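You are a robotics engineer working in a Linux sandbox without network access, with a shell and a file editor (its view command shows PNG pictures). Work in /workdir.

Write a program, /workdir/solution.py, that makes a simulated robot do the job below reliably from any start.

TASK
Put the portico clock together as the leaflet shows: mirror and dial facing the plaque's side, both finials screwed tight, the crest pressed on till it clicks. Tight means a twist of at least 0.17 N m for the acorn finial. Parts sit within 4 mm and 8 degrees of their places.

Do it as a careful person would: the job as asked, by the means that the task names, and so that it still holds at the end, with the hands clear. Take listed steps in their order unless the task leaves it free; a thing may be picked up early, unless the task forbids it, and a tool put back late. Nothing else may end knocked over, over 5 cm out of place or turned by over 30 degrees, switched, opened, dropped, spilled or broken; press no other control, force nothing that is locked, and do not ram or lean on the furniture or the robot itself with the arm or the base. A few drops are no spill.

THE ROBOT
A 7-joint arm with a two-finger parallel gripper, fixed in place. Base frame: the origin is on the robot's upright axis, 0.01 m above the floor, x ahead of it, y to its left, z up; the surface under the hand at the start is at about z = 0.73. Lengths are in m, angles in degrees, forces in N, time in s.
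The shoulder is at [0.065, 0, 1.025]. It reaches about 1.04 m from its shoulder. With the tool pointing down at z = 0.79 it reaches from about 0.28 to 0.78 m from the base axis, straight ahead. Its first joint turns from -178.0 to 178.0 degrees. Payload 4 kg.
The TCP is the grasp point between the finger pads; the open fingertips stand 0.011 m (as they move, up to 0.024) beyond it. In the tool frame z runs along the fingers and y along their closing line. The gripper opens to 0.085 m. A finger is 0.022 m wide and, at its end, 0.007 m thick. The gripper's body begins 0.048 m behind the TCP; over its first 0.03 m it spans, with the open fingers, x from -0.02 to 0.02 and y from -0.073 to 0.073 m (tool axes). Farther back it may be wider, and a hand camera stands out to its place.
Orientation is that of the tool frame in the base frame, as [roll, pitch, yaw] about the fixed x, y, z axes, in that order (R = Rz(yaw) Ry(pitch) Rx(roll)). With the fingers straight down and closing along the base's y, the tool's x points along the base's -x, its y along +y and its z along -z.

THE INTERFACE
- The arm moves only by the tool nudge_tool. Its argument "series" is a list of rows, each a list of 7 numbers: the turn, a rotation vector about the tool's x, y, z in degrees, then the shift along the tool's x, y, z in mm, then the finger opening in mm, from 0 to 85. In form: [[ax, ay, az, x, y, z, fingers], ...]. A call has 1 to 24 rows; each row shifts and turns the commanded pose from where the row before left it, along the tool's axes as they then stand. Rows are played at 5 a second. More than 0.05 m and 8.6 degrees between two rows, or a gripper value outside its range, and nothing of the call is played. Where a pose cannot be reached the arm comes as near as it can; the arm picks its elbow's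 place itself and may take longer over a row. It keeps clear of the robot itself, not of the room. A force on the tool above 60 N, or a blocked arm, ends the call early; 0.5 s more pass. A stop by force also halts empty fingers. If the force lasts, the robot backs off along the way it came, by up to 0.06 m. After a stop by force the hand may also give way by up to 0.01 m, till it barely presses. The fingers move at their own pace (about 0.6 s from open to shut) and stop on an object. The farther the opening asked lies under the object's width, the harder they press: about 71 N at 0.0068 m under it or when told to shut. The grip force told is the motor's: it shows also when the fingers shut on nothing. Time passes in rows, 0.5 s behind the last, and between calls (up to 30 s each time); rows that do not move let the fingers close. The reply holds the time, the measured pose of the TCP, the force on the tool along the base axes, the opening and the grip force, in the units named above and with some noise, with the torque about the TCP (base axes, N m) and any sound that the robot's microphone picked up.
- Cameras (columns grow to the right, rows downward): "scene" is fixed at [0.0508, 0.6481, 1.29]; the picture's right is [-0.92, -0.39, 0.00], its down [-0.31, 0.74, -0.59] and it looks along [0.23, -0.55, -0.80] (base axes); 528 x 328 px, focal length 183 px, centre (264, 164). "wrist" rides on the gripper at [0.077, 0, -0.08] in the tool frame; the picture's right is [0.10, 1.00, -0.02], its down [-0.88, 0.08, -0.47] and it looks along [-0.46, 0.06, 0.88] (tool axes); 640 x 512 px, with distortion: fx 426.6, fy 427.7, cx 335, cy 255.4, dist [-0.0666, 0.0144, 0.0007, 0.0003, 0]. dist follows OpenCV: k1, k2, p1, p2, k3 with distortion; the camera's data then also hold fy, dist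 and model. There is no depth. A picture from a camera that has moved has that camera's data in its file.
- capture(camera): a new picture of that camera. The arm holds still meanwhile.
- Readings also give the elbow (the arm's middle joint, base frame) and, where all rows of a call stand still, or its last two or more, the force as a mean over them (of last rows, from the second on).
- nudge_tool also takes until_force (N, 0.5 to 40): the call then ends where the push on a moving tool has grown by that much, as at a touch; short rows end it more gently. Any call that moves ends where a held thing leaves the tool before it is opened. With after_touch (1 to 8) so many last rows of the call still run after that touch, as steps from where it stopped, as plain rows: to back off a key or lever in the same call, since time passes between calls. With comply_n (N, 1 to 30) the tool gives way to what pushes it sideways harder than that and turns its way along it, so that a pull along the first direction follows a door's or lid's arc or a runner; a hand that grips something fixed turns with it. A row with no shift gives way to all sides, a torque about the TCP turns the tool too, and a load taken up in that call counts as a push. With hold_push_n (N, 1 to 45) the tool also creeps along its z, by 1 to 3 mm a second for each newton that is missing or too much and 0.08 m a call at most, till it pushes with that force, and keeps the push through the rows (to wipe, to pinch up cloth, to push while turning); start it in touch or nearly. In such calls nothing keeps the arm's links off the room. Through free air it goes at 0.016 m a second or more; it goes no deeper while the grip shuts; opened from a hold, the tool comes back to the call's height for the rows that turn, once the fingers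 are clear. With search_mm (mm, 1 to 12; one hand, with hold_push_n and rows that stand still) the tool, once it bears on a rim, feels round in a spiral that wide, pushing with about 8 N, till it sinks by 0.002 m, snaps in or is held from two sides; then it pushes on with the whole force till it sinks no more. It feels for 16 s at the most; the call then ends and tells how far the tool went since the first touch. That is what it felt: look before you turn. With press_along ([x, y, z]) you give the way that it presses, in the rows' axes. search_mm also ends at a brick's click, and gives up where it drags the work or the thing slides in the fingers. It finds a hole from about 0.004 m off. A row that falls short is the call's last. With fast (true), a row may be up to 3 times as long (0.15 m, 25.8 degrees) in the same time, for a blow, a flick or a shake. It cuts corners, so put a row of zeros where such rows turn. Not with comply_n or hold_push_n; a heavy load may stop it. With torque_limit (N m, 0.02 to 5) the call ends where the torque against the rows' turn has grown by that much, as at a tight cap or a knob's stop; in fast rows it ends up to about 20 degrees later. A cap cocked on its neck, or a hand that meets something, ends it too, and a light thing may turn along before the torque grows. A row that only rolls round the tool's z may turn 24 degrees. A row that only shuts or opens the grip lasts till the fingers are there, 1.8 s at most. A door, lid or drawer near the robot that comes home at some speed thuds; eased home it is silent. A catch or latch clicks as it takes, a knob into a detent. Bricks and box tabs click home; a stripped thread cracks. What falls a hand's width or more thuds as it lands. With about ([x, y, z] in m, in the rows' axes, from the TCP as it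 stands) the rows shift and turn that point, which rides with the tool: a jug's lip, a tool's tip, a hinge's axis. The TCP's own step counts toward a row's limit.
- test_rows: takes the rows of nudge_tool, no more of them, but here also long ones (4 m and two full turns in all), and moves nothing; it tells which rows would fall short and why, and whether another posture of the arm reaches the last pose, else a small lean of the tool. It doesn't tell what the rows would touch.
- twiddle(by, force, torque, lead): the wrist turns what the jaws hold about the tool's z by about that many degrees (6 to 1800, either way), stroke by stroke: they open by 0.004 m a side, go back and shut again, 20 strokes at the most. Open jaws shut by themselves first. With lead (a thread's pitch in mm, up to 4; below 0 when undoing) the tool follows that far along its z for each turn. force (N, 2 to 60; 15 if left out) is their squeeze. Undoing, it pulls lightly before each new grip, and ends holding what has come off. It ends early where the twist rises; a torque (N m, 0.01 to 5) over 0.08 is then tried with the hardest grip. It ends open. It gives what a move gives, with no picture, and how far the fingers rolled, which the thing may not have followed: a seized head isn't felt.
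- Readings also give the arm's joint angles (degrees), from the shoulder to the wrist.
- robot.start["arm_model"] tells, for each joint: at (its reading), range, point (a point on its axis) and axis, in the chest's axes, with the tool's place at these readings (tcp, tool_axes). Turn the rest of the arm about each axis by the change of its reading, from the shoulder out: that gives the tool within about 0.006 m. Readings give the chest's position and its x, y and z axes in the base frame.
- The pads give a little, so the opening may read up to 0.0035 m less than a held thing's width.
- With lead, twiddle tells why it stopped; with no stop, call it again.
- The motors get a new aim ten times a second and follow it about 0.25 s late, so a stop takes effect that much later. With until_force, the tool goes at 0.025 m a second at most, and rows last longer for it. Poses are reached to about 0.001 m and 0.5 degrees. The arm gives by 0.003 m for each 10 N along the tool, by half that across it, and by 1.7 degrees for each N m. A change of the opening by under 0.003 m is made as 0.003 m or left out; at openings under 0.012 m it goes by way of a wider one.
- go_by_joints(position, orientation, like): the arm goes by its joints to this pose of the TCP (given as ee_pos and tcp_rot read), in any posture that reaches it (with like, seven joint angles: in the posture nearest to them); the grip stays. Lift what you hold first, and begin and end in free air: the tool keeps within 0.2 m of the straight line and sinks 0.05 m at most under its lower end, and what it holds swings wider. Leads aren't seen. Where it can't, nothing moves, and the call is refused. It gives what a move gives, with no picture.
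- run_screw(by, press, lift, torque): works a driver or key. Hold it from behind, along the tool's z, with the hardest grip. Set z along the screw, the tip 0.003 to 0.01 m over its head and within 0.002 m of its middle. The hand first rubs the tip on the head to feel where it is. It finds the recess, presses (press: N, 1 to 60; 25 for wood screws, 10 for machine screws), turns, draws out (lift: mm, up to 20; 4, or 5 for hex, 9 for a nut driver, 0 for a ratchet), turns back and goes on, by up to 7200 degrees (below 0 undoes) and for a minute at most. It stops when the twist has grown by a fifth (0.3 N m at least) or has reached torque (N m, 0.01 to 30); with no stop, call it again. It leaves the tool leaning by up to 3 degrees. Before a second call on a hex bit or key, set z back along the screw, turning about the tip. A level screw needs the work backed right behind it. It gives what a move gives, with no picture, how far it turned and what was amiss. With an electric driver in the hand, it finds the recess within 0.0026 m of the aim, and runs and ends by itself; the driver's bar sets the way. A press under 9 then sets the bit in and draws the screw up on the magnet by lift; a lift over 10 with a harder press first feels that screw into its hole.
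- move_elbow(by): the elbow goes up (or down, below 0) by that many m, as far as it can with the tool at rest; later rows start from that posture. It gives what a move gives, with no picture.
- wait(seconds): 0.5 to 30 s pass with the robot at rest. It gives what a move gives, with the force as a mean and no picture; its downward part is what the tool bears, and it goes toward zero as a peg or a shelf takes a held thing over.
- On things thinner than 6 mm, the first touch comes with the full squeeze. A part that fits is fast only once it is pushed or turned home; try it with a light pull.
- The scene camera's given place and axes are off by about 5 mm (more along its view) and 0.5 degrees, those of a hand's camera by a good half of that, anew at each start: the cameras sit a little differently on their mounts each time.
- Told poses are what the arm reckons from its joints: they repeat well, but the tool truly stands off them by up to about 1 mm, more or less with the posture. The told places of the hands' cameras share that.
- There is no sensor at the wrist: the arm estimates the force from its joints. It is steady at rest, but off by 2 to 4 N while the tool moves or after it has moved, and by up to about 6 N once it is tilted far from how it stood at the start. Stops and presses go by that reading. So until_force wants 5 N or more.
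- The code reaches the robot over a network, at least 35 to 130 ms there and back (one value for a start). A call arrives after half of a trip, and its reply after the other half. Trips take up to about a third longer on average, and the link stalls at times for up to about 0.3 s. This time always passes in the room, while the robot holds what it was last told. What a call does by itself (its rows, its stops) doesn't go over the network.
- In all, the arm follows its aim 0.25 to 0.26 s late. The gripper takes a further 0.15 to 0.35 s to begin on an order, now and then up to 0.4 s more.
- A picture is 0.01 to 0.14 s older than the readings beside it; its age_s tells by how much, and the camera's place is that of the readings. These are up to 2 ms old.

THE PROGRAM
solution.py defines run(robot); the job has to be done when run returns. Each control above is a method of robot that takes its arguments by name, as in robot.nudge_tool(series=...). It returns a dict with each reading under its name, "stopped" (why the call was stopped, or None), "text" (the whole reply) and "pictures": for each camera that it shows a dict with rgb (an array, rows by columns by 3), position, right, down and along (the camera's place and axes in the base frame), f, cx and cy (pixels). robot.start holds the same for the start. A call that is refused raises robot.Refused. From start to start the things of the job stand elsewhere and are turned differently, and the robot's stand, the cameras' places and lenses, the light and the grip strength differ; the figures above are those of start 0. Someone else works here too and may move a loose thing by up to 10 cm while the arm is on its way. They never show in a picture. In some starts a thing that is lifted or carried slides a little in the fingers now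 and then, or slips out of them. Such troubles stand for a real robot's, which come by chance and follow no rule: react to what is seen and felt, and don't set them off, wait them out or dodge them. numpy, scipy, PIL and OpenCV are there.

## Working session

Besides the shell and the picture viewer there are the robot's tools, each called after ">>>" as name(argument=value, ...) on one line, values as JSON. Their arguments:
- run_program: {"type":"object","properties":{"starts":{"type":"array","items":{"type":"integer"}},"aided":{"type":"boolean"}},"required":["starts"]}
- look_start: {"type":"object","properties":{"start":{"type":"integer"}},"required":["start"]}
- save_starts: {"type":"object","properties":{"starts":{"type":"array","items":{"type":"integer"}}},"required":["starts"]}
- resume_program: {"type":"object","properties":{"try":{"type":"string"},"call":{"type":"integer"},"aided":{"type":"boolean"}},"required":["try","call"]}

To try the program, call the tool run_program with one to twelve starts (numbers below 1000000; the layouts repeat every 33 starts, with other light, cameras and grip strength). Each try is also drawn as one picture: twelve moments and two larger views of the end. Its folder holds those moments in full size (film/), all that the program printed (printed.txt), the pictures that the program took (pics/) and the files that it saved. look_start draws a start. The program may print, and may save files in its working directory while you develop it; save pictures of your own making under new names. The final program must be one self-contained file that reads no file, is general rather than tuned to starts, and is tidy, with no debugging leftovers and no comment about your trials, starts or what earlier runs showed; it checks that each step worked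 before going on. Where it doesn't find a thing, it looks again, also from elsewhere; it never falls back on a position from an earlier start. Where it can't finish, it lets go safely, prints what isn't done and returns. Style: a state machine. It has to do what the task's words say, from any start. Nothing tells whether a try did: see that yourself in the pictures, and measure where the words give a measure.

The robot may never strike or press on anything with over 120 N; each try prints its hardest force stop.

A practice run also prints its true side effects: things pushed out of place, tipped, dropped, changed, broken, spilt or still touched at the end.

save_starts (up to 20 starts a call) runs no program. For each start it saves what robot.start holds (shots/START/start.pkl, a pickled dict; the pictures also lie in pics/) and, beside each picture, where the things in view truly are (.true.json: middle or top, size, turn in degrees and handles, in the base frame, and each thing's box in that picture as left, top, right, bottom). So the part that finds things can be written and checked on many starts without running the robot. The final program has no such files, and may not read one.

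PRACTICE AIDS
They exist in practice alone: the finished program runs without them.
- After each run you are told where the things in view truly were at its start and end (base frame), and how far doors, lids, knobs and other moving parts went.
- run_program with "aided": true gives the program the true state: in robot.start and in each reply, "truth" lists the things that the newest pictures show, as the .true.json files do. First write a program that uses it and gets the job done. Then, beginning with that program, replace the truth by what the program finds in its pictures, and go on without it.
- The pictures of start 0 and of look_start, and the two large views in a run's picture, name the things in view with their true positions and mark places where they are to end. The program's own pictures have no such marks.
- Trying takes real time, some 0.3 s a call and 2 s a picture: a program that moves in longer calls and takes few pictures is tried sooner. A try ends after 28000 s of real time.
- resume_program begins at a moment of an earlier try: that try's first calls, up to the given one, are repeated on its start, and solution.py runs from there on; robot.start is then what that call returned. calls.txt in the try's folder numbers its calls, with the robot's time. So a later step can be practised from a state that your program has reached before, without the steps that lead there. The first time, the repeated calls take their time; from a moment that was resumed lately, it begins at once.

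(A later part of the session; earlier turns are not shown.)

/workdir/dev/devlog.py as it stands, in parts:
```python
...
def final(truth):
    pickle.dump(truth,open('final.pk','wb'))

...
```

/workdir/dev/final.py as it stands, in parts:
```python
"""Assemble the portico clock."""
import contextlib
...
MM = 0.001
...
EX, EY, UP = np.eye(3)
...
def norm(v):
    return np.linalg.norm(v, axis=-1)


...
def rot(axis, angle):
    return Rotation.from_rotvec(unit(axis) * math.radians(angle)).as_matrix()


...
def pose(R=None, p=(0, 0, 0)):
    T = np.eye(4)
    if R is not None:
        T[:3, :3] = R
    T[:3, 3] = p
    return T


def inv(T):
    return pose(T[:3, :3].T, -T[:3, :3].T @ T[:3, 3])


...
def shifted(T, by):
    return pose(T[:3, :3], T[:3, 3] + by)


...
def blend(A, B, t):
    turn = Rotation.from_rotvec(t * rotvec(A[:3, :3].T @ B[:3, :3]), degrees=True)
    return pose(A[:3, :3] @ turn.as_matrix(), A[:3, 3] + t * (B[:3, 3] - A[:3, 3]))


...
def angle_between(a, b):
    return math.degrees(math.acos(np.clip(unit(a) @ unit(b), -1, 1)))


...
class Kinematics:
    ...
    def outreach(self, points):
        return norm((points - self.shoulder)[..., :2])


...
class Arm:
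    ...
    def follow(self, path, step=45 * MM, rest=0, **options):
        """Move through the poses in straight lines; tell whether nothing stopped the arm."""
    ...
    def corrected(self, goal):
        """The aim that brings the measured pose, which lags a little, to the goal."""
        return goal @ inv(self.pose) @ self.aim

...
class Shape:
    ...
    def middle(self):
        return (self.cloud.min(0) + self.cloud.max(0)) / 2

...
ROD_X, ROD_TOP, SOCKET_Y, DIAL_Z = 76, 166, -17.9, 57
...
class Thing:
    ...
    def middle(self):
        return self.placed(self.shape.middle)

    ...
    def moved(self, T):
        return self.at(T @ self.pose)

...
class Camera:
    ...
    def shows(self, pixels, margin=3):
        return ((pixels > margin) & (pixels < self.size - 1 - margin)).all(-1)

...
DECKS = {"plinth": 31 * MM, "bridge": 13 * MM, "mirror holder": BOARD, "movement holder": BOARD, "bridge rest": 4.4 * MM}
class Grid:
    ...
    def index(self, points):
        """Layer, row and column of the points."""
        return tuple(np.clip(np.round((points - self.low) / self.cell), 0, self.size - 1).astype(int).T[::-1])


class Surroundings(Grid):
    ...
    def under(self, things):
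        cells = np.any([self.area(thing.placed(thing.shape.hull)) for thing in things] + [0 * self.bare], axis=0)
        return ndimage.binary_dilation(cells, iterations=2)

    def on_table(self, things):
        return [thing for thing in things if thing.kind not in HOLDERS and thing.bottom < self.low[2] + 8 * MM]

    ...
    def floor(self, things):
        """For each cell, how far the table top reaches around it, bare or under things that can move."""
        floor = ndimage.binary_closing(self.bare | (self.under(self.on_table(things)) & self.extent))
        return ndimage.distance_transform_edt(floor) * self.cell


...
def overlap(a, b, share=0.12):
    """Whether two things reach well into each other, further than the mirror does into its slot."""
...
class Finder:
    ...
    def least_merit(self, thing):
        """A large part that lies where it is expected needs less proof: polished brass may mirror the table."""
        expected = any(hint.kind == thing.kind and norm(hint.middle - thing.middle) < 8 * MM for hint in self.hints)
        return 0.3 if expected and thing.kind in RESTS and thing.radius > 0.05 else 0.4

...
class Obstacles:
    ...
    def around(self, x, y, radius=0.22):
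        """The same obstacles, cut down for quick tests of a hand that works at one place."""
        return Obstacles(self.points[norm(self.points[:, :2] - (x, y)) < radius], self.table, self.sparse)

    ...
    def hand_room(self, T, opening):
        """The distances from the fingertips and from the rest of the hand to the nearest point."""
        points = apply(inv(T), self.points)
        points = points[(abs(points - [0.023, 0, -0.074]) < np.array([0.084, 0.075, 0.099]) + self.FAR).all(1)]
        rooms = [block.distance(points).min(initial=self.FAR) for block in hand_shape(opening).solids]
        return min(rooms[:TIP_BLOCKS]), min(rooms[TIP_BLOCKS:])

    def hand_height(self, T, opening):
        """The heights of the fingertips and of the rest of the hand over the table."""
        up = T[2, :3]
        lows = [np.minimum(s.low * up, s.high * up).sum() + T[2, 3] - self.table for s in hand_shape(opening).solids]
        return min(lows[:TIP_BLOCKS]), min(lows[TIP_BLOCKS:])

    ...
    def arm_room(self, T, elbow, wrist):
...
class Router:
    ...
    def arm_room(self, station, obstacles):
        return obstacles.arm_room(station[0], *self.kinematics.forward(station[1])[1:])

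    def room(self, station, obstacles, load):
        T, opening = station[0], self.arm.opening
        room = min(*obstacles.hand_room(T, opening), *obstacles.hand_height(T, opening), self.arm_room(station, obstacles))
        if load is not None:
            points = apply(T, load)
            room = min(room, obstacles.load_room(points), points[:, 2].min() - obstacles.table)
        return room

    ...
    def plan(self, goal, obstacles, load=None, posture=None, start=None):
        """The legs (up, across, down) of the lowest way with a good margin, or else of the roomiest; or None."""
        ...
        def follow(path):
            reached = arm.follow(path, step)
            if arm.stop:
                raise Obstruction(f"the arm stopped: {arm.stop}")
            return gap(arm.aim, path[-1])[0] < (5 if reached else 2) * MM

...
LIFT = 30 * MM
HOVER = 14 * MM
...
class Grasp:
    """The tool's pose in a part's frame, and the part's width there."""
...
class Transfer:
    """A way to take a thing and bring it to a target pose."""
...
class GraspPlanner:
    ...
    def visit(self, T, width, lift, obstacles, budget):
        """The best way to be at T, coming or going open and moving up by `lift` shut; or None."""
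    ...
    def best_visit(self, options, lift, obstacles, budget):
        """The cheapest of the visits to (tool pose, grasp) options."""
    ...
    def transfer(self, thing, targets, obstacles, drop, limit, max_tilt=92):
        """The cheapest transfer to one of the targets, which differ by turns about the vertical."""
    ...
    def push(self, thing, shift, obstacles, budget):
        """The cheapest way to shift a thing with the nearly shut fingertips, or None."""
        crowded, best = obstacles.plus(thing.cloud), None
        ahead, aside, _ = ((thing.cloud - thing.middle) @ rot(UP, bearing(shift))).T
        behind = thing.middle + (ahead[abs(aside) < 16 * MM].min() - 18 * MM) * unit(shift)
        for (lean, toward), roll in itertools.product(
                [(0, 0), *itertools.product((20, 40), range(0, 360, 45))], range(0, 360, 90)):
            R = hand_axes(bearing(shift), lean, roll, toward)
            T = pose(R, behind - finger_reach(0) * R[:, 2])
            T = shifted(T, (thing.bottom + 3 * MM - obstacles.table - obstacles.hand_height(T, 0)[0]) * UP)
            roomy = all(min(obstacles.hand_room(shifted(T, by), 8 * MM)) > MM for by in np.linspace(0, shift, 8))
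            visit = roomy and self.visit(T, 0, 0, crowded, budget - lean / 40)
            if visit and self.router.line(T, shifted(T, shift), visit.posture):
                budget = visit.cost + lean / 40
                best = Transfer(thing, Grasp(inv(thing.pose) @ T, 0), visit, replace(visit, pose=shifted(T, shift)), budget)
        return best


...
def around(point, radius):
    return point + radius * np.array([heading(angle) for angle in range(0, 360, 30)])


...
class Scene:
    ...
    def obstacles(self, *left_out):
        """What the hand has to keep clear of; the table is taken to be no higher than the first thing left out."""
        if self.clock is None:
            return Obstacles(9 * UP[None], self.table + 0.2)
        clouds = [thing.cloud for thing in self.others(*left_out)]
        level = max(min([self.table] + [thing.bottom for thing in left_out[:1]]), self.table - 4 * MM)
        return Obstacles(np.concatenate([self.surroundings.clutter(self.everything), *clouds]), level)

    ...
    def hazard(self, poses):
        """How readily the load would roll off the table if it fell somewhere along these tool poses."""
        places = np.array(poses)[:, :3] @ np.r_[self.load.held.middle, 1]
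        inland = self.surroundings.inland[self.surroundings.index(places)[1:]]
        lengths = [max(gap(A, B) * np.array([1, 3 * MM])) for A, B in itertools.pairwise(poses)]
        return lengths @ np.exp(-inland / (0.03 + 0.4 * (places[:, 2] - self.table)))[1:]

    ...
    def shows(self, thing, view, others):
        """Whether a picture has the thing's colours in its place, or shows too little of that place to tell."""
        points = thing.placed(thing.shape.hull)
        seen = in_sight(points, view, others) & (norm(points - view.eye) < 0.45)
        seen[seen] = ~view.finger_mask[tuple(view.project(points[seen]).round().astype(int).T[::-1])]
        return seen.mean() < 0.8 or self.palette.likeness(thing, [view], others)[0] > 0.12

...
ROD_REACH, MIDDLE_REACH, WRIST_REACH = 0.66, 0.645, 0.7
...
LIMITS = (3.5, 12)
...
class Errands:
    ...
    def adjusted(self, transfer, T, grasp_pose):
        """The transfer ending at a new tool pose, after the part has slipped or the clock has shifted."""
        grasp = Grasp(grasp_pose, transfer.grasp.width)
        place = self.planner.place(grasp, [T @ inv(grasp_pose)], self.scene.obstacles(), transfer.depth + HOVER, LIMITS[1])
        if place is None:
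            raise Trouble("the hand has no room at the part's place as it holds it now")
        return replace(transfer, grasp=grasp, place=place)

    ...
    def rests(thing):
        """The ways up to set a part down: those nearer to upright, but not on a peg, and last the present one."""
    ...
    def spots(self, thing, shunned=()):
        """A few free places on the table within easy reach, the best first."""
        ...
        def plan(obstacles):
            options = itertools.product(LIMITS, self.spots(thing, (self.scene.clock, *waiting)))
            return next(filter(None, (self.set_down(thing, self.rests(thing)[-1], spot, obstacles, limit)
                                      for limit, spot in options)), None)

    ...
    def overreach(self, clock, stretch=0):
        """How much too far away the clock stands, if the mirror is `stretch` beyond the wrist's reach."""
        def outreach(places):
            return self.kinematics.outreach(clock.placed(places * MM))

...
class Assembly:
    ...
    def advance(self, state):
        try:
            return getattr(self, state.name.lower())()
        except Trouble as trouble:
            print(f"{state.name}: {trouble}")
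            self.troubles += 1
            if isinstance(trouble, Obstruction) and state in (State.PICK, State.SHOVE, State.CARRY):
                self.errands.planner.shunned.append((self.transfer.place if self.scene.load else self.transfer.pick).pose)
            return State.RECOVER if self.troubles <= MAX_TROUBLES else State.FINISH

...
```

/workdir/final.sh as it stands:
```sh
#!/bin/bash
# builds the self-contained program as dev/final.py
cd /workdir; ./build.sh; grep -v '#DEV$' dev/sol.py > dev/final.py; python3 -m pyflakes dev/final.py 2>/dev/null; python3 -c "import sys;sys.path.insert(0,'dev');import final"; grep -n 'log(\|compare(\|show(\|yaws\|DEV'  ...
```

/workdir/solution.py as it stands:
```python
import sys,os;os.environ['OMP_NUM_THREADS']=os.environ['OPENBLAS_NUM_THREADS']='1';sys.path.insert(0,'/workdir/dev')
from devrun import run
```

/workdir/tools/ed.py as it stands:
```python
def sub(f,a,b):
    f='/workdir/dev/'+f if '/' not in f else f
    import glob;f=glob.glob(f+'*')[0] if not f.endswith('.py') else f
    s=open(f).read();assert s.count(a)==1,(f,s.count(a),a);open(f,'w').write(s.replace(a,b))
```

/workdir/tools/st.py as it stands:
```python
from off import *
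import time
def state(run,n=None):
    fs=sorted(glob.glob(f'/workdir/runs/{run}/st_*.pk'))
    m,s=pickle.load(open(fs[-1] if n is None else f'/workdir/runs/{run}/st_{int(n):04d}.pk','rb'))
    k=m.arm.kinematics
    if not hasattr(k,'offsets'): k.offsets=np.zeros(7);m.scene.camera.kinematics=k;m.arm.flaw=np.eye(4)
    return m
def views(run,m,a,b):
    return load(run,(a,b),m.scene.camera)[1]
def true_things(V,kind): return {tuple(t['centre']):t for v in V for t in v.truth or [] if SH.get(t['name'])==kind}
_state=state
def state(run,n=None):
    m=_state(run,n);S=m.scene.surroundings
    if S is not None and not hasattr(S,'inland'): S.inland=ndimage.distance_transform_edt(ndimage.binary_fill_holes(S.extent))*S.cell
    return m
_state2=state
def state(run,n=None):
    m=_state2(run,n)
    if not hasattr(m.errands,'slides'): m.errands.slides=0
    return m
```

```bash
cd /workdir; cat dev/m34_fit.py dev/m36_find.py dev/m50_route.py | grep -v '#DEV$' | grep -n '#\|"""' | grep -v -- '-----' | cut -c1-170; awk 'length>120' dev/final.py | wc -l; awk 'length>130' dev/final.py | wc -l; python3 -m pyflakes --version; python3 - <<'E'
import ast,re,collections
src=open('/workdir/dev/final.py').read();t=ast.parse(src)
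words=collections.Counter(re.findall(r'[A-Za-z_]\w*',src))
for n in ast.walk(t):
    if isinstance(n,(ast.FunctionDef,ast.ClassDef)) and words[n.name]<2: print('unused def',n.name)
    if isinstance(n,ast.FunctionDef):
        st={x.id for x in ast.walk(n) if isinstance(x,ast.Name) and isinstance(x.ctx,ast.Store)};ld={x.id for x in ast.walk(n) if isinstance(x,ast.Name) and isinstance(x.ctx,ast.Load)}
        ar={a.arg for a in n.args.args}
        for v in (st|ar)-ld-{'_','self'}: print('unused local',n.name,v)
for n in t.body:
    if isinstance(n,ast.Assign):
        for x in ast.walk(n.targets[0]):
            if isinstance(x,ast.Name) and words[x.id]<2: print('unused const',x.id)
at=collections.Counter((x.attr,type(x.ctx).__name__) for x in ast.walk(t) if isinstance(x,ast.Attribute))
print([a for a,c in at if c=='Store' and (a,'Load') not in at])
print(re.findall(r'\n\n\n\n',src), len(re.findall(r':\n\n +\S',src)))
E
```

```text
2:# Fitting shapes to the edges in pictures
5:    """Which of the points the picture shows, past the fingers and the other things."""
15:    """A thing's edges in one view, and the picture's edges found across them."""
44:        """Pair each point with the picture's likeliest edge; return how well each is borne out."""
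61:    """The thing shifted by x[:3], turned by x[3:6] about its middle and grown by x[6]."""
67:    """Move the thing till its edges lie on the pictures'; also tell which share of them does."""
86:    """Correct a resting thing's place by one picture, which tells nothing along the line of sight."""
93:# Finding things
95:# Large things are sought first; those in one group are easily taken for each other.
104:    """A box of cells onto which half-size pictures are laid; rows run along y, columns along x."""
111:        """For each level of cells, what every picture shows there."""
122:        """The cells of a level that lie among the points."""
127:        """Layer, row and column of the points."""
132:    """The table top, and the space that no picture shows to be empty."""
163:        """Map whatever else stands about: no picture shows the table through it."""
175:        """Points on all that covers the table and is none of the things."""
181:        """For each cell, how far the table top reaches around it, bare or under things that can move."""
187:    """For each cell, how well the pictures agree that it has each paint."""
208:        """Points within and around a thing, their paints and their weights; the first one is central."""
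224:        """The likeliest places of a thing that rests, tilted as it is, at a level within a region."""
248:    """Whether two things reach well into each other, further than the mirror does into its slot."""
262:    """The views that show the most of a thing."""
269:    """Finds things in a set of views."""
279:        """Fit a thing as it rests, or leaning on another where that fits clearly better; add its merit."""
295:        """Fit a small part at any tilt, as when it has fallen against another thing; add its merit."""
303:        """Fit a flat part with any side raised, as when it lies partly on another thing; add its merit."""
313:        """Fit the drum at any turn about its dial's axis, which its outline hardly shows; add its merit."""
326:        """The mirror with its pane on the right side: that face is brighter than its own rim."""
339:        if before and mirror.up[1] > 0.7:  # face down, its ends look alike: the foot is the one nearer to where it was
345:        """Fitted things of one kind, with their merits."""
374:        """A large part that lies where it is expected needs less proof: polished brass may mirror the table."""
379:        """Things of these kinds (a kind may be named twice) on the table or on the known things."""
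400:# Free space and routes
410:    """A cloud of points to keep clear of, over the table top."""
424:        """The same obstacles, cut down for quick tests of a hand that works at one place."""
431:        """The distances from the fingertips and from the rest of the hand to the nearest point."""
438:        """The heights of the fingertips and of the rest of the hand over the table."""
457:    """Plans and drives collision-free moves: up, across by the joints, and down."""
463:        """The posture for T that follows on from `joints` without a flip of the wrist, or None."""
472:        """Poses and postures along the straight line from A to B, or None if out of reach."""
484:        """Poses and postures along the even turn of all joints between two stations."""
492:        """Ways from T up to a height: straight, drawn in toward the shoulder, or veering aside."""
518:        """The room that a way keeps, counted up near the `ends`, where it has to be tight; 0 if under `least`."""
529:        """The legs (up, across, down) of the lowest way with a good margin, or else of the roomiest; or None."""
557:        """Go along the legs. Rows leave the posture to the arm, so a swing is planned anew from the one it took."""
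583:        """Go by the joints, in stages that end with the wrist bent. A stage that is refused is halved."""
601:        """As few of the poses as give rows of at most one step."""
27
2
unused local edges eye
unused def __post_init__
unused local arc B
unused local arc A
unused def carry
unused def screw
unused def tighten
unused def push_home
unused def release
unused def check
unused def recover
unused def let_go
unused def finish
[]
[] 0
python3.13: No module named pyflakes
```

```bash
cd /workdir; sed -n 60,175p dev/m50_route.py; awk 'length>120 {print FILENAME": "FNR": "$0}' dev/m*.py | grep -v '#DEV$' | cut -c5-200
```

```text
    def __init__(self, arm):
        self.arm, self.kinematics = arm, arm.kinematics

    def continued(self, T, joints, slack=0):
        """The posture for T that follows on from `joints` without a flip of the wrist, or None."""
        for q in sorted(self.kinematics.postures(T, slack), key=lambda q: abs(q - joints)[4:6].sum()):
            if slack:
                return joints + wrap(q - joints)
            if abs(q[4] + q[6] - joints[4] - joints[6]) < 60 and abs(q[4] - joints[4]) < 80:
                return q
        return None

    def line(self, A, B, joints, slack=0):
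        """Poses and postures along the straight line from A to B, or None if out of reach."""
        distance, angle = gap(A, B)
        count, stations = int(max(distance / (15 * MM), angle / 6)) + 1, []
        for i in range(count + 1):
            T = blend(A, B, i / count)
            joints = self.continued(T, joints, slack)
            if joints is None:
                return None
            stations.append((T, joints))
        return stations

    def arc(self, start, end):
        """Poses and postures along the even turn of all joints between two stations."""
        (A, qa), (B, qb) = start, end
        slips = [inv(self.kinematics.forward(q)[0]) @ T for T, q in (start, end)]
        count = int(max(abs(qb - qa) / [1.2, 1.5, 4, 2.5, 4, 3, 4])) + 1
        return [(self.kinematics.forward(qa + t * (qb - qa))[0] @ blend(*slips, t), qa + t * (qb - qa))
                for t in np.linspace(0, 1, count + 1)]

    def rises(self, T, joints, height, slacks):
        """Ways from T up to a height: straight, drawn in toward the shoulder, or veering aside."""
        lift = height - T[2, 3]
        if lift < MM:
            yield [(T, joints)]
            return
        inward = -unit((T[:3, 3] - self.kinematics.hand * T[:3, 2] - self.kinematics.shoulder) * [1, 1, 0])
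        drifts = [share * inward for share in (0, 0.2, 0.4, 0.7, 1.1, -0.3)] + [-T[:3, 2] * [1, 1, 0]]
        drifts += [0.2 * inward + share * np.cross(UP, inward) for share in (-0.4, 0.4)]
        for slack, drift in itertools.product(slacks, drifts):
            top = shifted(T, lift * (UP + drift))
            stations = self.line(blend(T, top, min(1, 0.02 / lift)), top, joints, slack)
            if stations:
                yield [(T, joints)] + stations

    def arm_room(self, station, obstacles):
        return obstacles.arm_room(station[0], *self.kinematics.forward(station[1])[1:])

    def room(self, station, obstacles, load):
        T, opening = station[0], self.arm.opening
        room = min(*obstacles.hand_room(T, opening), *obstacles.hand_height(T, opening), self.arm_room(station, obstacles))
        if load is not None:
            points = apply(T, load)
            room = min(room, obstacles.load_room(points), points[:, 2].min() - obstacles.table)
        return room

    def margin(self, stations, ends, obstacles, load, least):
        """The room that a way keeps, counted up near the `ends`, where it has to be tight; 0 if under `least`."""
        margin = GOOD_MARGIN
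        for station in stations[len(stations) // 2:] + stations[:len(stations) // 2]:
            room = self.room(station, obstacles, load)
            gains = [(room - min(0.7 * tight, tight - MM)) * 0.25 / (gap(T, station[0])[0] + 1e-4) for T, tight in ends]
            margin = min(margin, max(room, *gains))
            if margin < least:
                return 0
        return margin

    def plan(self, goal, obstacles, load=None, posture=None, start=None):
        """The legs (up, across, down) of the lowest way with a good margin, or else of the roomiest; or None."""
        here, joints = start or (self.arm.aim, self.arm.joints)
        best, least = None, 3 * MM
        postures = [posture] if posture is not None else sorted(
            self.kinematics.postures(goal), key=lambda q: abs(q - joints).max() + abs(q[4]))

        def roomiest(ways):
            found = 0, None
            for way in ways:
                margin = self.margin(way, ends, obstacles, load, max(least, found[0] + MM))
                found = (margin, way) if margin else found
                if margin >= GOOD_MARGIN - MM:
                    break
            return found

        for q, extra in itertools.product(postures, (-1, 0, 0.04, 0.08, 0.13, 0.18, 0.24, 0.31, 0.38)):
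            ends = [(end[0], self.room(end, obstacles, load)) for end in ((here, joints), (goal, q))]
            height = max(here[2, 3], goal[2, 3]) + extra
            last, down = roomiest(self.rises(goal, q, height, (0,)))
            first, up = roomiest(self.rises(here, joints, height, (0, 21)) if down else ())
            middle, across = roomiest([self.arc(up[-1], down[-1])] if up else ())
            if across:
                best, least = (up, across, down[::-1]), min(first, middle, last) + 2 * MM
                if least > GOOD_MARGIN:
                    break
        log("route margin", round(least / MM - 2)) if least < GOOD_MARGIN and best else None  #DEV
        return best

    def drive(self, legs, obstacles, load):
        """Go along the legs. Rows leave the posture to the arm, so a swing is planned anew from the one it took."""
        arm, (up, across, down), step = self.arm, legs, (45 if load is None else 28) * MM
        posture, (goal, last_posture) = down[0][1], down[-1]

        def follow(path):
            reached = arm.follow(path, step)
            if arm.stop:
                raise Obstruction(f"the arm stopped: {arm.stop}")
            return gap(arm.aim, path[-1])[0] < (5 if reached else 2) * MM

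        flips = min(abs(q[5]) for _, q in across) < 15 and abs(posture - across[0][1])[4] > 30
        arrived = follow([up[-1][0]] + ([] if flips else self.thinned([T for T, _ in across], step)))
        if flips or not arrived or abs(arm.joints - posture).max() > 35:
            for _ in range(3):
                legs = self.plan(goal, obstacles, load, last_posture)
                if legs is None:
m12_arm.py: 40:         """Use a control that leaves the arm aiming at `aim`, or else at where it stands; tell whether it ran through."""
m22_parts.py: 55:     return [rot(EX, angle)[2] for angle in backward] + [rot(EY, side * angle)[2] for angle in sideways for side in (1, -1)]
m30_camera.py: 119:         hulls = [apply(self.tool, list(itertools.product(*zip(block.low, block.high)))) for block in self.fingers.solids]
m32_colour.py: 18:     "ground": {"table": 1, "wood": 1, "brown": 0.7}, "blue": {}, "brown": {"dark": 0.3}, "glass": {channel: 0.5 for channel in CHANNELS if channel != "brown"},
m36_find.py: 9: DECKS = {"plinth": 31 * MM, "bridge": 13 * MM, "mirror holder": BOARD, "movement holder": BOARD, "bridge rest": 4.4 * MM}
m36_find.py: 145:                 scores = self.cells.take((seeds @ strides[:3])[:, None] + offsets[::every], mode="clip") @ weights[::every]
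m36_find.py: 199:             if better > support + 0.05 and (guess.kind == "bridge" or angle_between(leaning.pose[2, :3], thing.pose[2, :3]) > 6):
m36_find.py: 208:                               for turn in turns), key=lambda fitted: fitted[1] - norm(fitted[0].middle - thing.middle) / 0.1)
m36_find.py: 295:                 supports += [(deck.pose[2, 3] + DECKS[deck.kind] * deck.scale, deck.middle + (deck.cloud - deck.middle) * 1.2)
m36_find.py: 302:                 if merit > self.least_merit(thing) and thing.kind in kinds and not any(overlap(thing, other) for other in things):
m50_route.py: 113:         room = min(*obstacles.hand_room(T, opening), *obstacles.hand_height(T, opening), self.arm_room(station, obstacles))
m52_grasp.py: 184:         return self.best_visit([(thing.pose @ g.pose, g) for g in grasps], LIFT, obstacles.around(*thing.middle[:2]), limit)
m52_grasp.py: 187:         return self.best_visit([(T @ grasp.pose, grasp) for T in targets], drop, obstacles.around(*targets[0][:2, 3]), limit)[0]
m52_grasp.py: 228:                 best = Transfer(thing, Grasp(inv(thing.pose) @ T, 0), visit, replace(visit, pose=shifted(T, shift)), budget)
m60_scene.py: 62:             self.surroundings.bare |= self.surroundings.under(self.surroundings.on_table([thing])) & self.surroundings.extent
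m60_scene.py: 104:             routes = [self.router.plan(T, obstacles, self.burden, q, start) for start, (T, q) in itertools.pairwise(stations)]
m60_scene.py: 110:             return self.hazard([blend(A, B, t) for A, B in itertools.pairwise(corners) for t in (0, 0.33, 0.67)] + [goal])
m60_scene.py: 125:         way = max(filter(None, ways), key=lambda way: sum(self.router.room(s, obstacles, None) for s in way), default=None)
m64_errands.py: 27:         stretches = [self.kinematics.outreach(part.middle) - WRIST_REACH for part in scene.parts if part.kind == "mirror"]
m64_errands.py: 44:         place = self.planner.place(grasp, [T @ inv(grasp_pose)], self.scene.obstacles(), transfer.depth + HOVER, LIMITS[1])
m64_errands.py: 85:         return min(min(*obstacles.hand_room(T, visit.opening), obstacles.arm_room(T, *self.kinematics.forward(visit.posture)[1:]))
m64_errands.py: 106:         for further, up, spot in itertools.product(range(regrasps), self.rests(thing), self.spots(thing) if regrasps else ()):
m64_errands.py: 186:             barred = floor[scene.surroundings.index(moved.middle)[1:]] < 0.04 or (pushed is not part and self.overreach(moved) > 0)
m64_errands.py: 187:             return ((walls[:, 2].clip(max=0.12) + 0.03) / (apart + 0.01)).max(initial=0) + far ** 3 + 9 * barred * shift.any()
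m64_errands.py: 207:         return max(wrist - WRIST_REACH, *outreach(np.outer([-ROD_X, 0, ROD_X], EX)) - [ROD_REACH, MIDDLE_REACH, ROD_REACH])
m70_machine.py: 61:                 self.errands.planner.shunned.append((self.transfer.place if self.scene.load else self.transfer.pick).pose)
m70_machine.py: 344:         if not arm.follow([shifted(arm.corrected(visit.pose), height * MM * UP) for height in (3, -6)], step=MM, until_force=6):
```

```bash
cd /workdir; for s in "m32_colour 15,20" "m36_find 143,146" "m36_find 197,209" "m36_find 292,304"; do set -- $s; sed -n $2p dev/$1.py; echo ...; done; cat tools/ed.py
```

```text
# What each paint may pass for in a picture.
LOOKS = {paint: np.float32([also.get(channel, channel == paint) for channel in CHANNELS]) for paint, also in {
    "dark": {"pale": 0.4}, "pale": {"dark": 0.4}, "brass": {"wood": 0.6}, "wood": {"brass": 0.6, "brown": 0.4},
    "ground": {"table": 1, "wood": 1, "brown": 0.7}, "blue": {}, "brown": {"dark": 0.3}, "glass": {channel: 0.5 for channel in CHANNELS if channel != "brown"},
}.items()}

...
            seeds = np.c_[columns, rows, 0 * rows + layer]
            for every, most in ((6, 60 * count), (1, 10 * count)):
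                scores = self.cells.take((seeds @ strides[:3])[:, None] + offsets[::every], mode="clip") @ weights[::every]
                best = np.argsort(-scores)[:most]
...
        if rolls or guess.kind == "bridge" or (guess.kind in RESTS and any(touch(thing, other) for other in others)):
            leaning, better = fit(thing, views, others, [5 * MM] * 3 + [0.2] * 3 + [0], reach)
            if better > support + 0.05 and (guess.kind == "bridge" or angle_between(leaning.pose[2, :3], thing.pose[2, :3]) > 6):
                thing, support = leaning, better - 0.05
        return thing, (support + self.likeness(thing, others)) / 2

    def propped(self, thing, others):
        """Fit a small part at any tilt, as when it has fallen against another thing; add its merit."""
        views = best_views(thing, self.views, others, 3)
        turns = Rotation.from_quat(np.random.default_rng(0).normal(size=(60, 4))).as_rotvec()
        thing, support = max((fit(varied(thing, [0, 0, 0, *turn, 0]), views, others, [5 * MM] * 3 + [0.3] * 3 + [0])
                              for turn in turns), key=lambda fitted: fitted[1] - norm(fitted[0].middle - thing.middle) / 0.1)
        return thing, (support + self.likeness(thing, others) - 0.15) / 2 * any(touch(thing, other) for other in others)
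...
        for group in LOOK_ALIKES:
            supports = [(table + level, region) for level in LEVELS.get(group[0], (0,))]
            if group[0] in RESTS:
                supports += [(deck.pose[2, 3] + DECKS[deck.kind] * deck.scale, deck.middle + (deck.cloud - deck.middle) * 1.2)
                             for thing in things for deck in (thing, *thing.mounted) if deck.kind in DECKS]
            count = sum(kind in group for kind in kinds) + 1
            options = [option for kind in group if kind in kinds
                       for option in self.candidates(kind, scale, volume, supports, things, count)]
            for thing, merit in sorted(options, key=lambda option: -option[1]):
                TRACE.append((thing, merit, 0, 0))  #DEV
                if merit > self.least_merit(thing) and thing.kind in kinds and not any(overlap(thing, other) for other in things):
                    kinds.remove(thing.kind)
                    things.append(self.faced(thing, things) if thing.kind == "mirror" else thing)
...
def sub(f,a,b):
    f='/workdir/dev/'+f if '/' not in f else f
    import glob;f=glob.glob(f+'*')[0] if not f.endswith('.py') else f
    s=open(f).read();assert s.count(a)==1,(f,s.count(a),a);open(f,'w').write(s.replace(a,b))
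```

```bash
cd /workdir/tools; cat > e1.py <<'E'
from ed import sub
sub('m00','"""Assemble the portico clock."""','''"""Put the portico clock together as its leaflet shows.

The wrist camera surveys the table. Parts are found by their colours and measured by fitting their
shapes to the edges in the pictures. For each step of the leaflet the state machine (`Assembly`) runs

    CHOOSE -> PICK -> LIFT -> CARRY -> INSERT [-> SCREW -> TIGHTEN | -> PRESS] -> RELEASE -> CHECK

A part that can't go straight to its place is first set down for a new grasp (SET_DOWN) or pushed
into the open (SHOVE), and a plinth that is out of reach is drawn nearer (SLIDE). Whatever goes
otherwise than planned leads to RECOVER; FINISH empties the hand and tells what isn't done.
"""''')
sub('m12','''"""Use a control that leaves the arm aiming at `aim`, or else at where it stands; tell whether it ran through."""''',
 '''"""Use a control that leaves the arm aiming at `aim`, or else where it stands; tell if it ran through."""''')
def brk(f,a,b,pad):
    sub(f,a+' '+b,a+'\n'+' '*pad+b)
sub('m22','''    return [rot(EX, angle)[2] for angle in backward] + [rot(EY, side * angle)[2] for angle in sideways for side in (1, -1)]''',
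'''    return ([rot(EX, angle)[2] for angle in backward]
            + [rot(EY, side * angle)[2] for angle in sideways for side in (1, -1)])''')
brk('m30','list(itertools.product(*zip(block.low, block.high))))','for block in self.fingers',17)
brk('m32','"brown": {"dark": 0.3},','"glass"',4)
sub('m36','''DECKS = {"plinth": 31 * MM, "bridge": 13 * MM, "mirror holder"''','''DECKS = {"plinth": 31 * MM, "bridge": 13 * MM,
         "mirror holder"''')
sub('m36','''                scores = self.cells.take((seeds @ strides[:3])[:, None] + offsets[::every], mode="clip") @ weights[::every]''',
'''                places = (seeds @ strides[:3])[:, None] + offsets[::every]
                scores = self.cells.take(places, mode="clip") @ weights[::every]''')
sub('m36','angle_between(leaning.pose[2, :3], thing.pose[2, :3]) > 6','angle_between(leaning.up, thing.up) > 6')
brk('m36','for turn in turns),','key=lambda fitted: fitted[1] - norm(fitted[0].middle',29)
brk('m36','[(deck.pose[2, 3] + DECKS[deck.kind] * deck.scale,','deck.middle +',30)
sub('m36','''                if merit > self.least_merit(thing) and thing.kind in kinds and not any(overlap(thing, other) for other in things):''',
'''                wanted = merit > self.least_merit(thing) and thing.kind in kinds
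                if wanted and not any(overlap(thing, other) for other in things):''')
brk('m50','*obstacles.hand_height(T, opening),','self.arm_room(station, obstacles))',19)
sub('m52','''        return self.best_visit([(thing.pose @ g.pose, g) for g in grasps], LIFT, obstacles.around(*thing.middle[:2]), limit)''',
'''        options = [(thing.pose @ grasp.pose, grasp) for grasp in grasps]
        return self.best_visit(options, LIFT, obstacles.around(*thing.middle[:2]), limit)''')
sub('m52','''        return self.best_visit([(T @ grasp.pose, grasp) for T in targets], drop, obstacles.around(*targets[0][:2, 3]), limit)[0]''',
'''        options = [(T @ grasp.pose, grasp) for T in targets]
        return self.best_visit(options, drop, obstacles.around(*targets[0][:2, 3]), limit)[0]''')
sub('m52','''                budget = visit.cost + lean / 40
                best = Transfer(thing, Grasp(inv(thing.pose) @ T, 0), visit, replace(visit, pose=shifted(T, shift)), budget)''',
'''                budget, end = visit.cost + lean / 40, replace(visit, pose=shifted(T, shift))
                best = Transfer(thing, Grasp(inv(thing.pose) @ T, 0), visit, end, budget)''')
sub('m60','''            self.surroundings.bare |= self.surroundings.under(self.surroundings.on_table([thing])) & self.surroundings.extent''',
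'''            surroundings = self.surroundings
            surroundings.bare |= surroundings.under(surroundings.on_table([thing])) & surroundings.extent''')
brk('m60','[self.router.plan(T, obstacles, self.burden, q, start)','for start,',22)
sub('m60','''            return self.hazard([blend(A, B, t) for A, B in itertools.pairwise(corners) for t in (0, 0.33, 0.67)] + [goal])''',
'''            way = [blend(A, B, t) for A, B in itertools.pairwise(corners) for t in (0, 0.33, 0.67)]
            return self.hazard(way + [goal])''')
brk('m60','sum(self.router.room(s, obstacles, None) for s in way),','default=None)',18)
brk('m64','[self.kinematics.outreach(part.middle) - WRIST_REACH','for part in',21)
sub('m64','''        grasp = Grasp(grasp_pose, transfer.grasp.width)
        place = self.planner.place(grasp, [T @ inv(grasp_pose)], self.scene.obstacles(), transfer.depth + HOVER, LIMITS[1])''',
'''        grasp, target = Grasp(grasp_pose, transfer.grasp.width), T @ inv(grasp_pose)
        place = self.planner.place(grasp, [target], self.scene.obstacles(), transfer.depth + HOVER, LIMITS[1])''')
brk('m64','min(min(*obstacles.hand_room(T, visit.opening),','obstacles.arm_room',23)
sub('m64','''        for further, up, spot in itertools.product(range(regrasps), self.rests(thing), self.spots(thing) if regrasps else ()):''',
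'''        spots = self.spots(thing) if regrasps else ()
        for further, up, spot in itertools.product(range(regrasps), self.rests(thing), spots):''')
sub('m64','''            barred = floor[scene.surroundings.index(moved.middle)[1:]] < 0.04 or (pushed is not part and self.overreach(moved) > 0)
            return ((walls[:, 2].clip(max=0.12) + 0.03) / (apart + 0.01)).max(initial=0) + far ** 3 + 9 * barred * shift.any()''',
'''            at_edge = floor[scene.surroundings.index(moved.middle)[1:]] < 0.04
            barred = at_edge or (pushed is not part and self.overreach(moved) > 0)
            hemmed_in = ((walls[:, 2].clip(max=0.12) + 0.03) / (apart + 0.01)).max(initial=0)
            return hemmed_in + far ** 3 + 9 * barred * shift.any()''')
sub('m64','''        return max(wrist - WRIST_REACH, *outreach(np.outer([-ROD_X, 0, ROD_X], EX)) - [ROD_REACH, MIDDLE_REACH, ROD_REACH])''',
'''        seats = outreach(np.outer([-ROD_X, 0, ROD_X], EX)) - [ROD_REACH, MIDDLE_REACH, ROD_REACH]
        return max(wrist - WRIST_REACH, *seats)''')
sub('m70','''                self.errands.planner.shunned.append((self.transfer.place if self.scene.load else self.transfer.pick).pose)''',
'''                visit = self.transfer.place if self.scene.load else self.transfer.pick
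                self.errands.planner.shunned.append(visit.pose)''')
sub('m70','''        if not arm.follow([shifted(arm.corrected(visit.pose), height * MM * UP) for height in (3, -6)], step=MM, until_force=6):''',
'''        way_down = [shifted(arm.corrected(visit.pose), height * MM * UP) for height in (3, -6)]
        if not arm.follow(way_down, step=MM, until_force=6):''')
sub('m50','''        (A, qa), (B, qb) = start, end
''','''        qa, qb = start[1], end[1]
''')
sub('m70','''        except Trouble as trouble:
''','''        except (Trouble, ValueError, IndexError) as trouble:  # the last two: pictures that leave nothing to fit
''')
E
python3 e1.py; cd ..; ./final.sh; awk 'length>120' dev/final.py; grep -n '\bplaces\b' dev/m36_find.py; diff dev/final_036.py dev/final.py | grep -c '^[<>]'; sed -n 134,156p dev/m36_find.py
```

```text
816:# Mean and spread of log(red / green), log(green / blue) and log(green), against the grey fingers.
850:        tones = np.log((rgb + 8.0) / (self.grey + 8)) @ [[1, 0, 0], [-1, 1, 1], [0, -1, 0]]
1226:                light = np.log(sample(np.float32(view.rgb), view.project(points)[None])[0, :, 1] + 8)
2814 dev/final.py
133:    def places(self, thing, level, region, count):
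134:        """The likeliest places of a thing that rests, tilted as it is, at a level within a region."""
146:                places = (seeds @ strides[:3])[:, None] + offsets[::every]
147:                scores = self.cells.take(places, mode="clip") @ weights[::every]
151:        places = {}
153:            if score > 0.25 and len(places) < count and all(math.dist(spot, other) > 18 * MM for other in places):
154:                places[spot] = thing.at(pose(rot(UP, turn), spot) @ shifted(thing.pose, -points[0]))
155:        return list(places.values())
261:            for place in volume.places(Thing(kind, pose(turning(up, UP)), scale, shape), level, region, count + 2):
97
        """The likeliest places of a thing that rests, tilted as it is, at a level within a region."""
        points, paints, weights = self.probes(thing)
        height = level + points[0, 2] - thing.bottom
        layer = self.index(height * UP)[0]
        painted = ndimage.uniform_filter(self.cells[paints[0], layer] * self.vacant[layer], int(thing.radius / 0.008))
        rows, columns = np.nonzero((painted > 60) & self.area(region))
        strides, found = np.cumprod([1, *self.size]), []
        turnless = thing.kind in ROUND and abs(thing.pose[2, 2]) > 0.99
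        for turn in [0] if turnless else range(0, 360, 5 if thing.radius > 0.05 else 15):
            offsets = np.c_[np.round((points - points[0]) @ rot(UP, turn).T / self.cell), paints].astype(int) @ strides
            seeds = np.c_[columns, rows, 0 * rows + layer]
            for every, most in ((6, 60 * count), (1, 10 * count)):
                places = (seeds @ strides[:3])[:, None] + offsets[::every]
                scores = self.cells.take(places, mode="clip") @ weights[::every]
                best = np.argsort(-scores)[:most]
                seeds, scores = seeds[best], scores[best]
            found += [(score, turn, (*spot[:2], height)) for score, spot in zip(scores, self.low + seeds * self.cell)]
        places = {}
        for score, turn, spot in sorted(found, reverse=True):
            if score > 0.25 and len(places) < count and all(math.dist(spot, other) > 18 * MM for other in places):
                places[spot] = thing.at(pose(rot(UP, turn), spot) @ shifted(thing.pose, -points[0]))
        return list(places.values())
```

```bash
cd /workdir/tools; cat > e1.py <<'E'
from ed import sub
sub('m36','places = (seeds @ strides[:3])','indices = (seeds @ strides[:3])')
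sub('m36','self.cells.take(places,','self.cells.take(indices,')
E
python3 e1.py; cd ..; ./final.sh | tail -1; cp dev/final.py solution.py; cp dev/final.py dev/final_037.py; cd tools; timeout 300 python3 chain.py 036_start206 2>&1 | tail -3
```

```text
2814 dev/final.py
206 (bri>0:0/0w23) SLIDE9cm18:5/5[8s] mir25/25w75 bas40/40[17s] bas40/40[21s] cap5/5 bri0/0w23 (fin>12:32/58w22) fin12/0w22 (fin>102:2/2w22) (fin>12:32/58w22) fin12/0w22 dru0/0w34 cre43/40 59s
```

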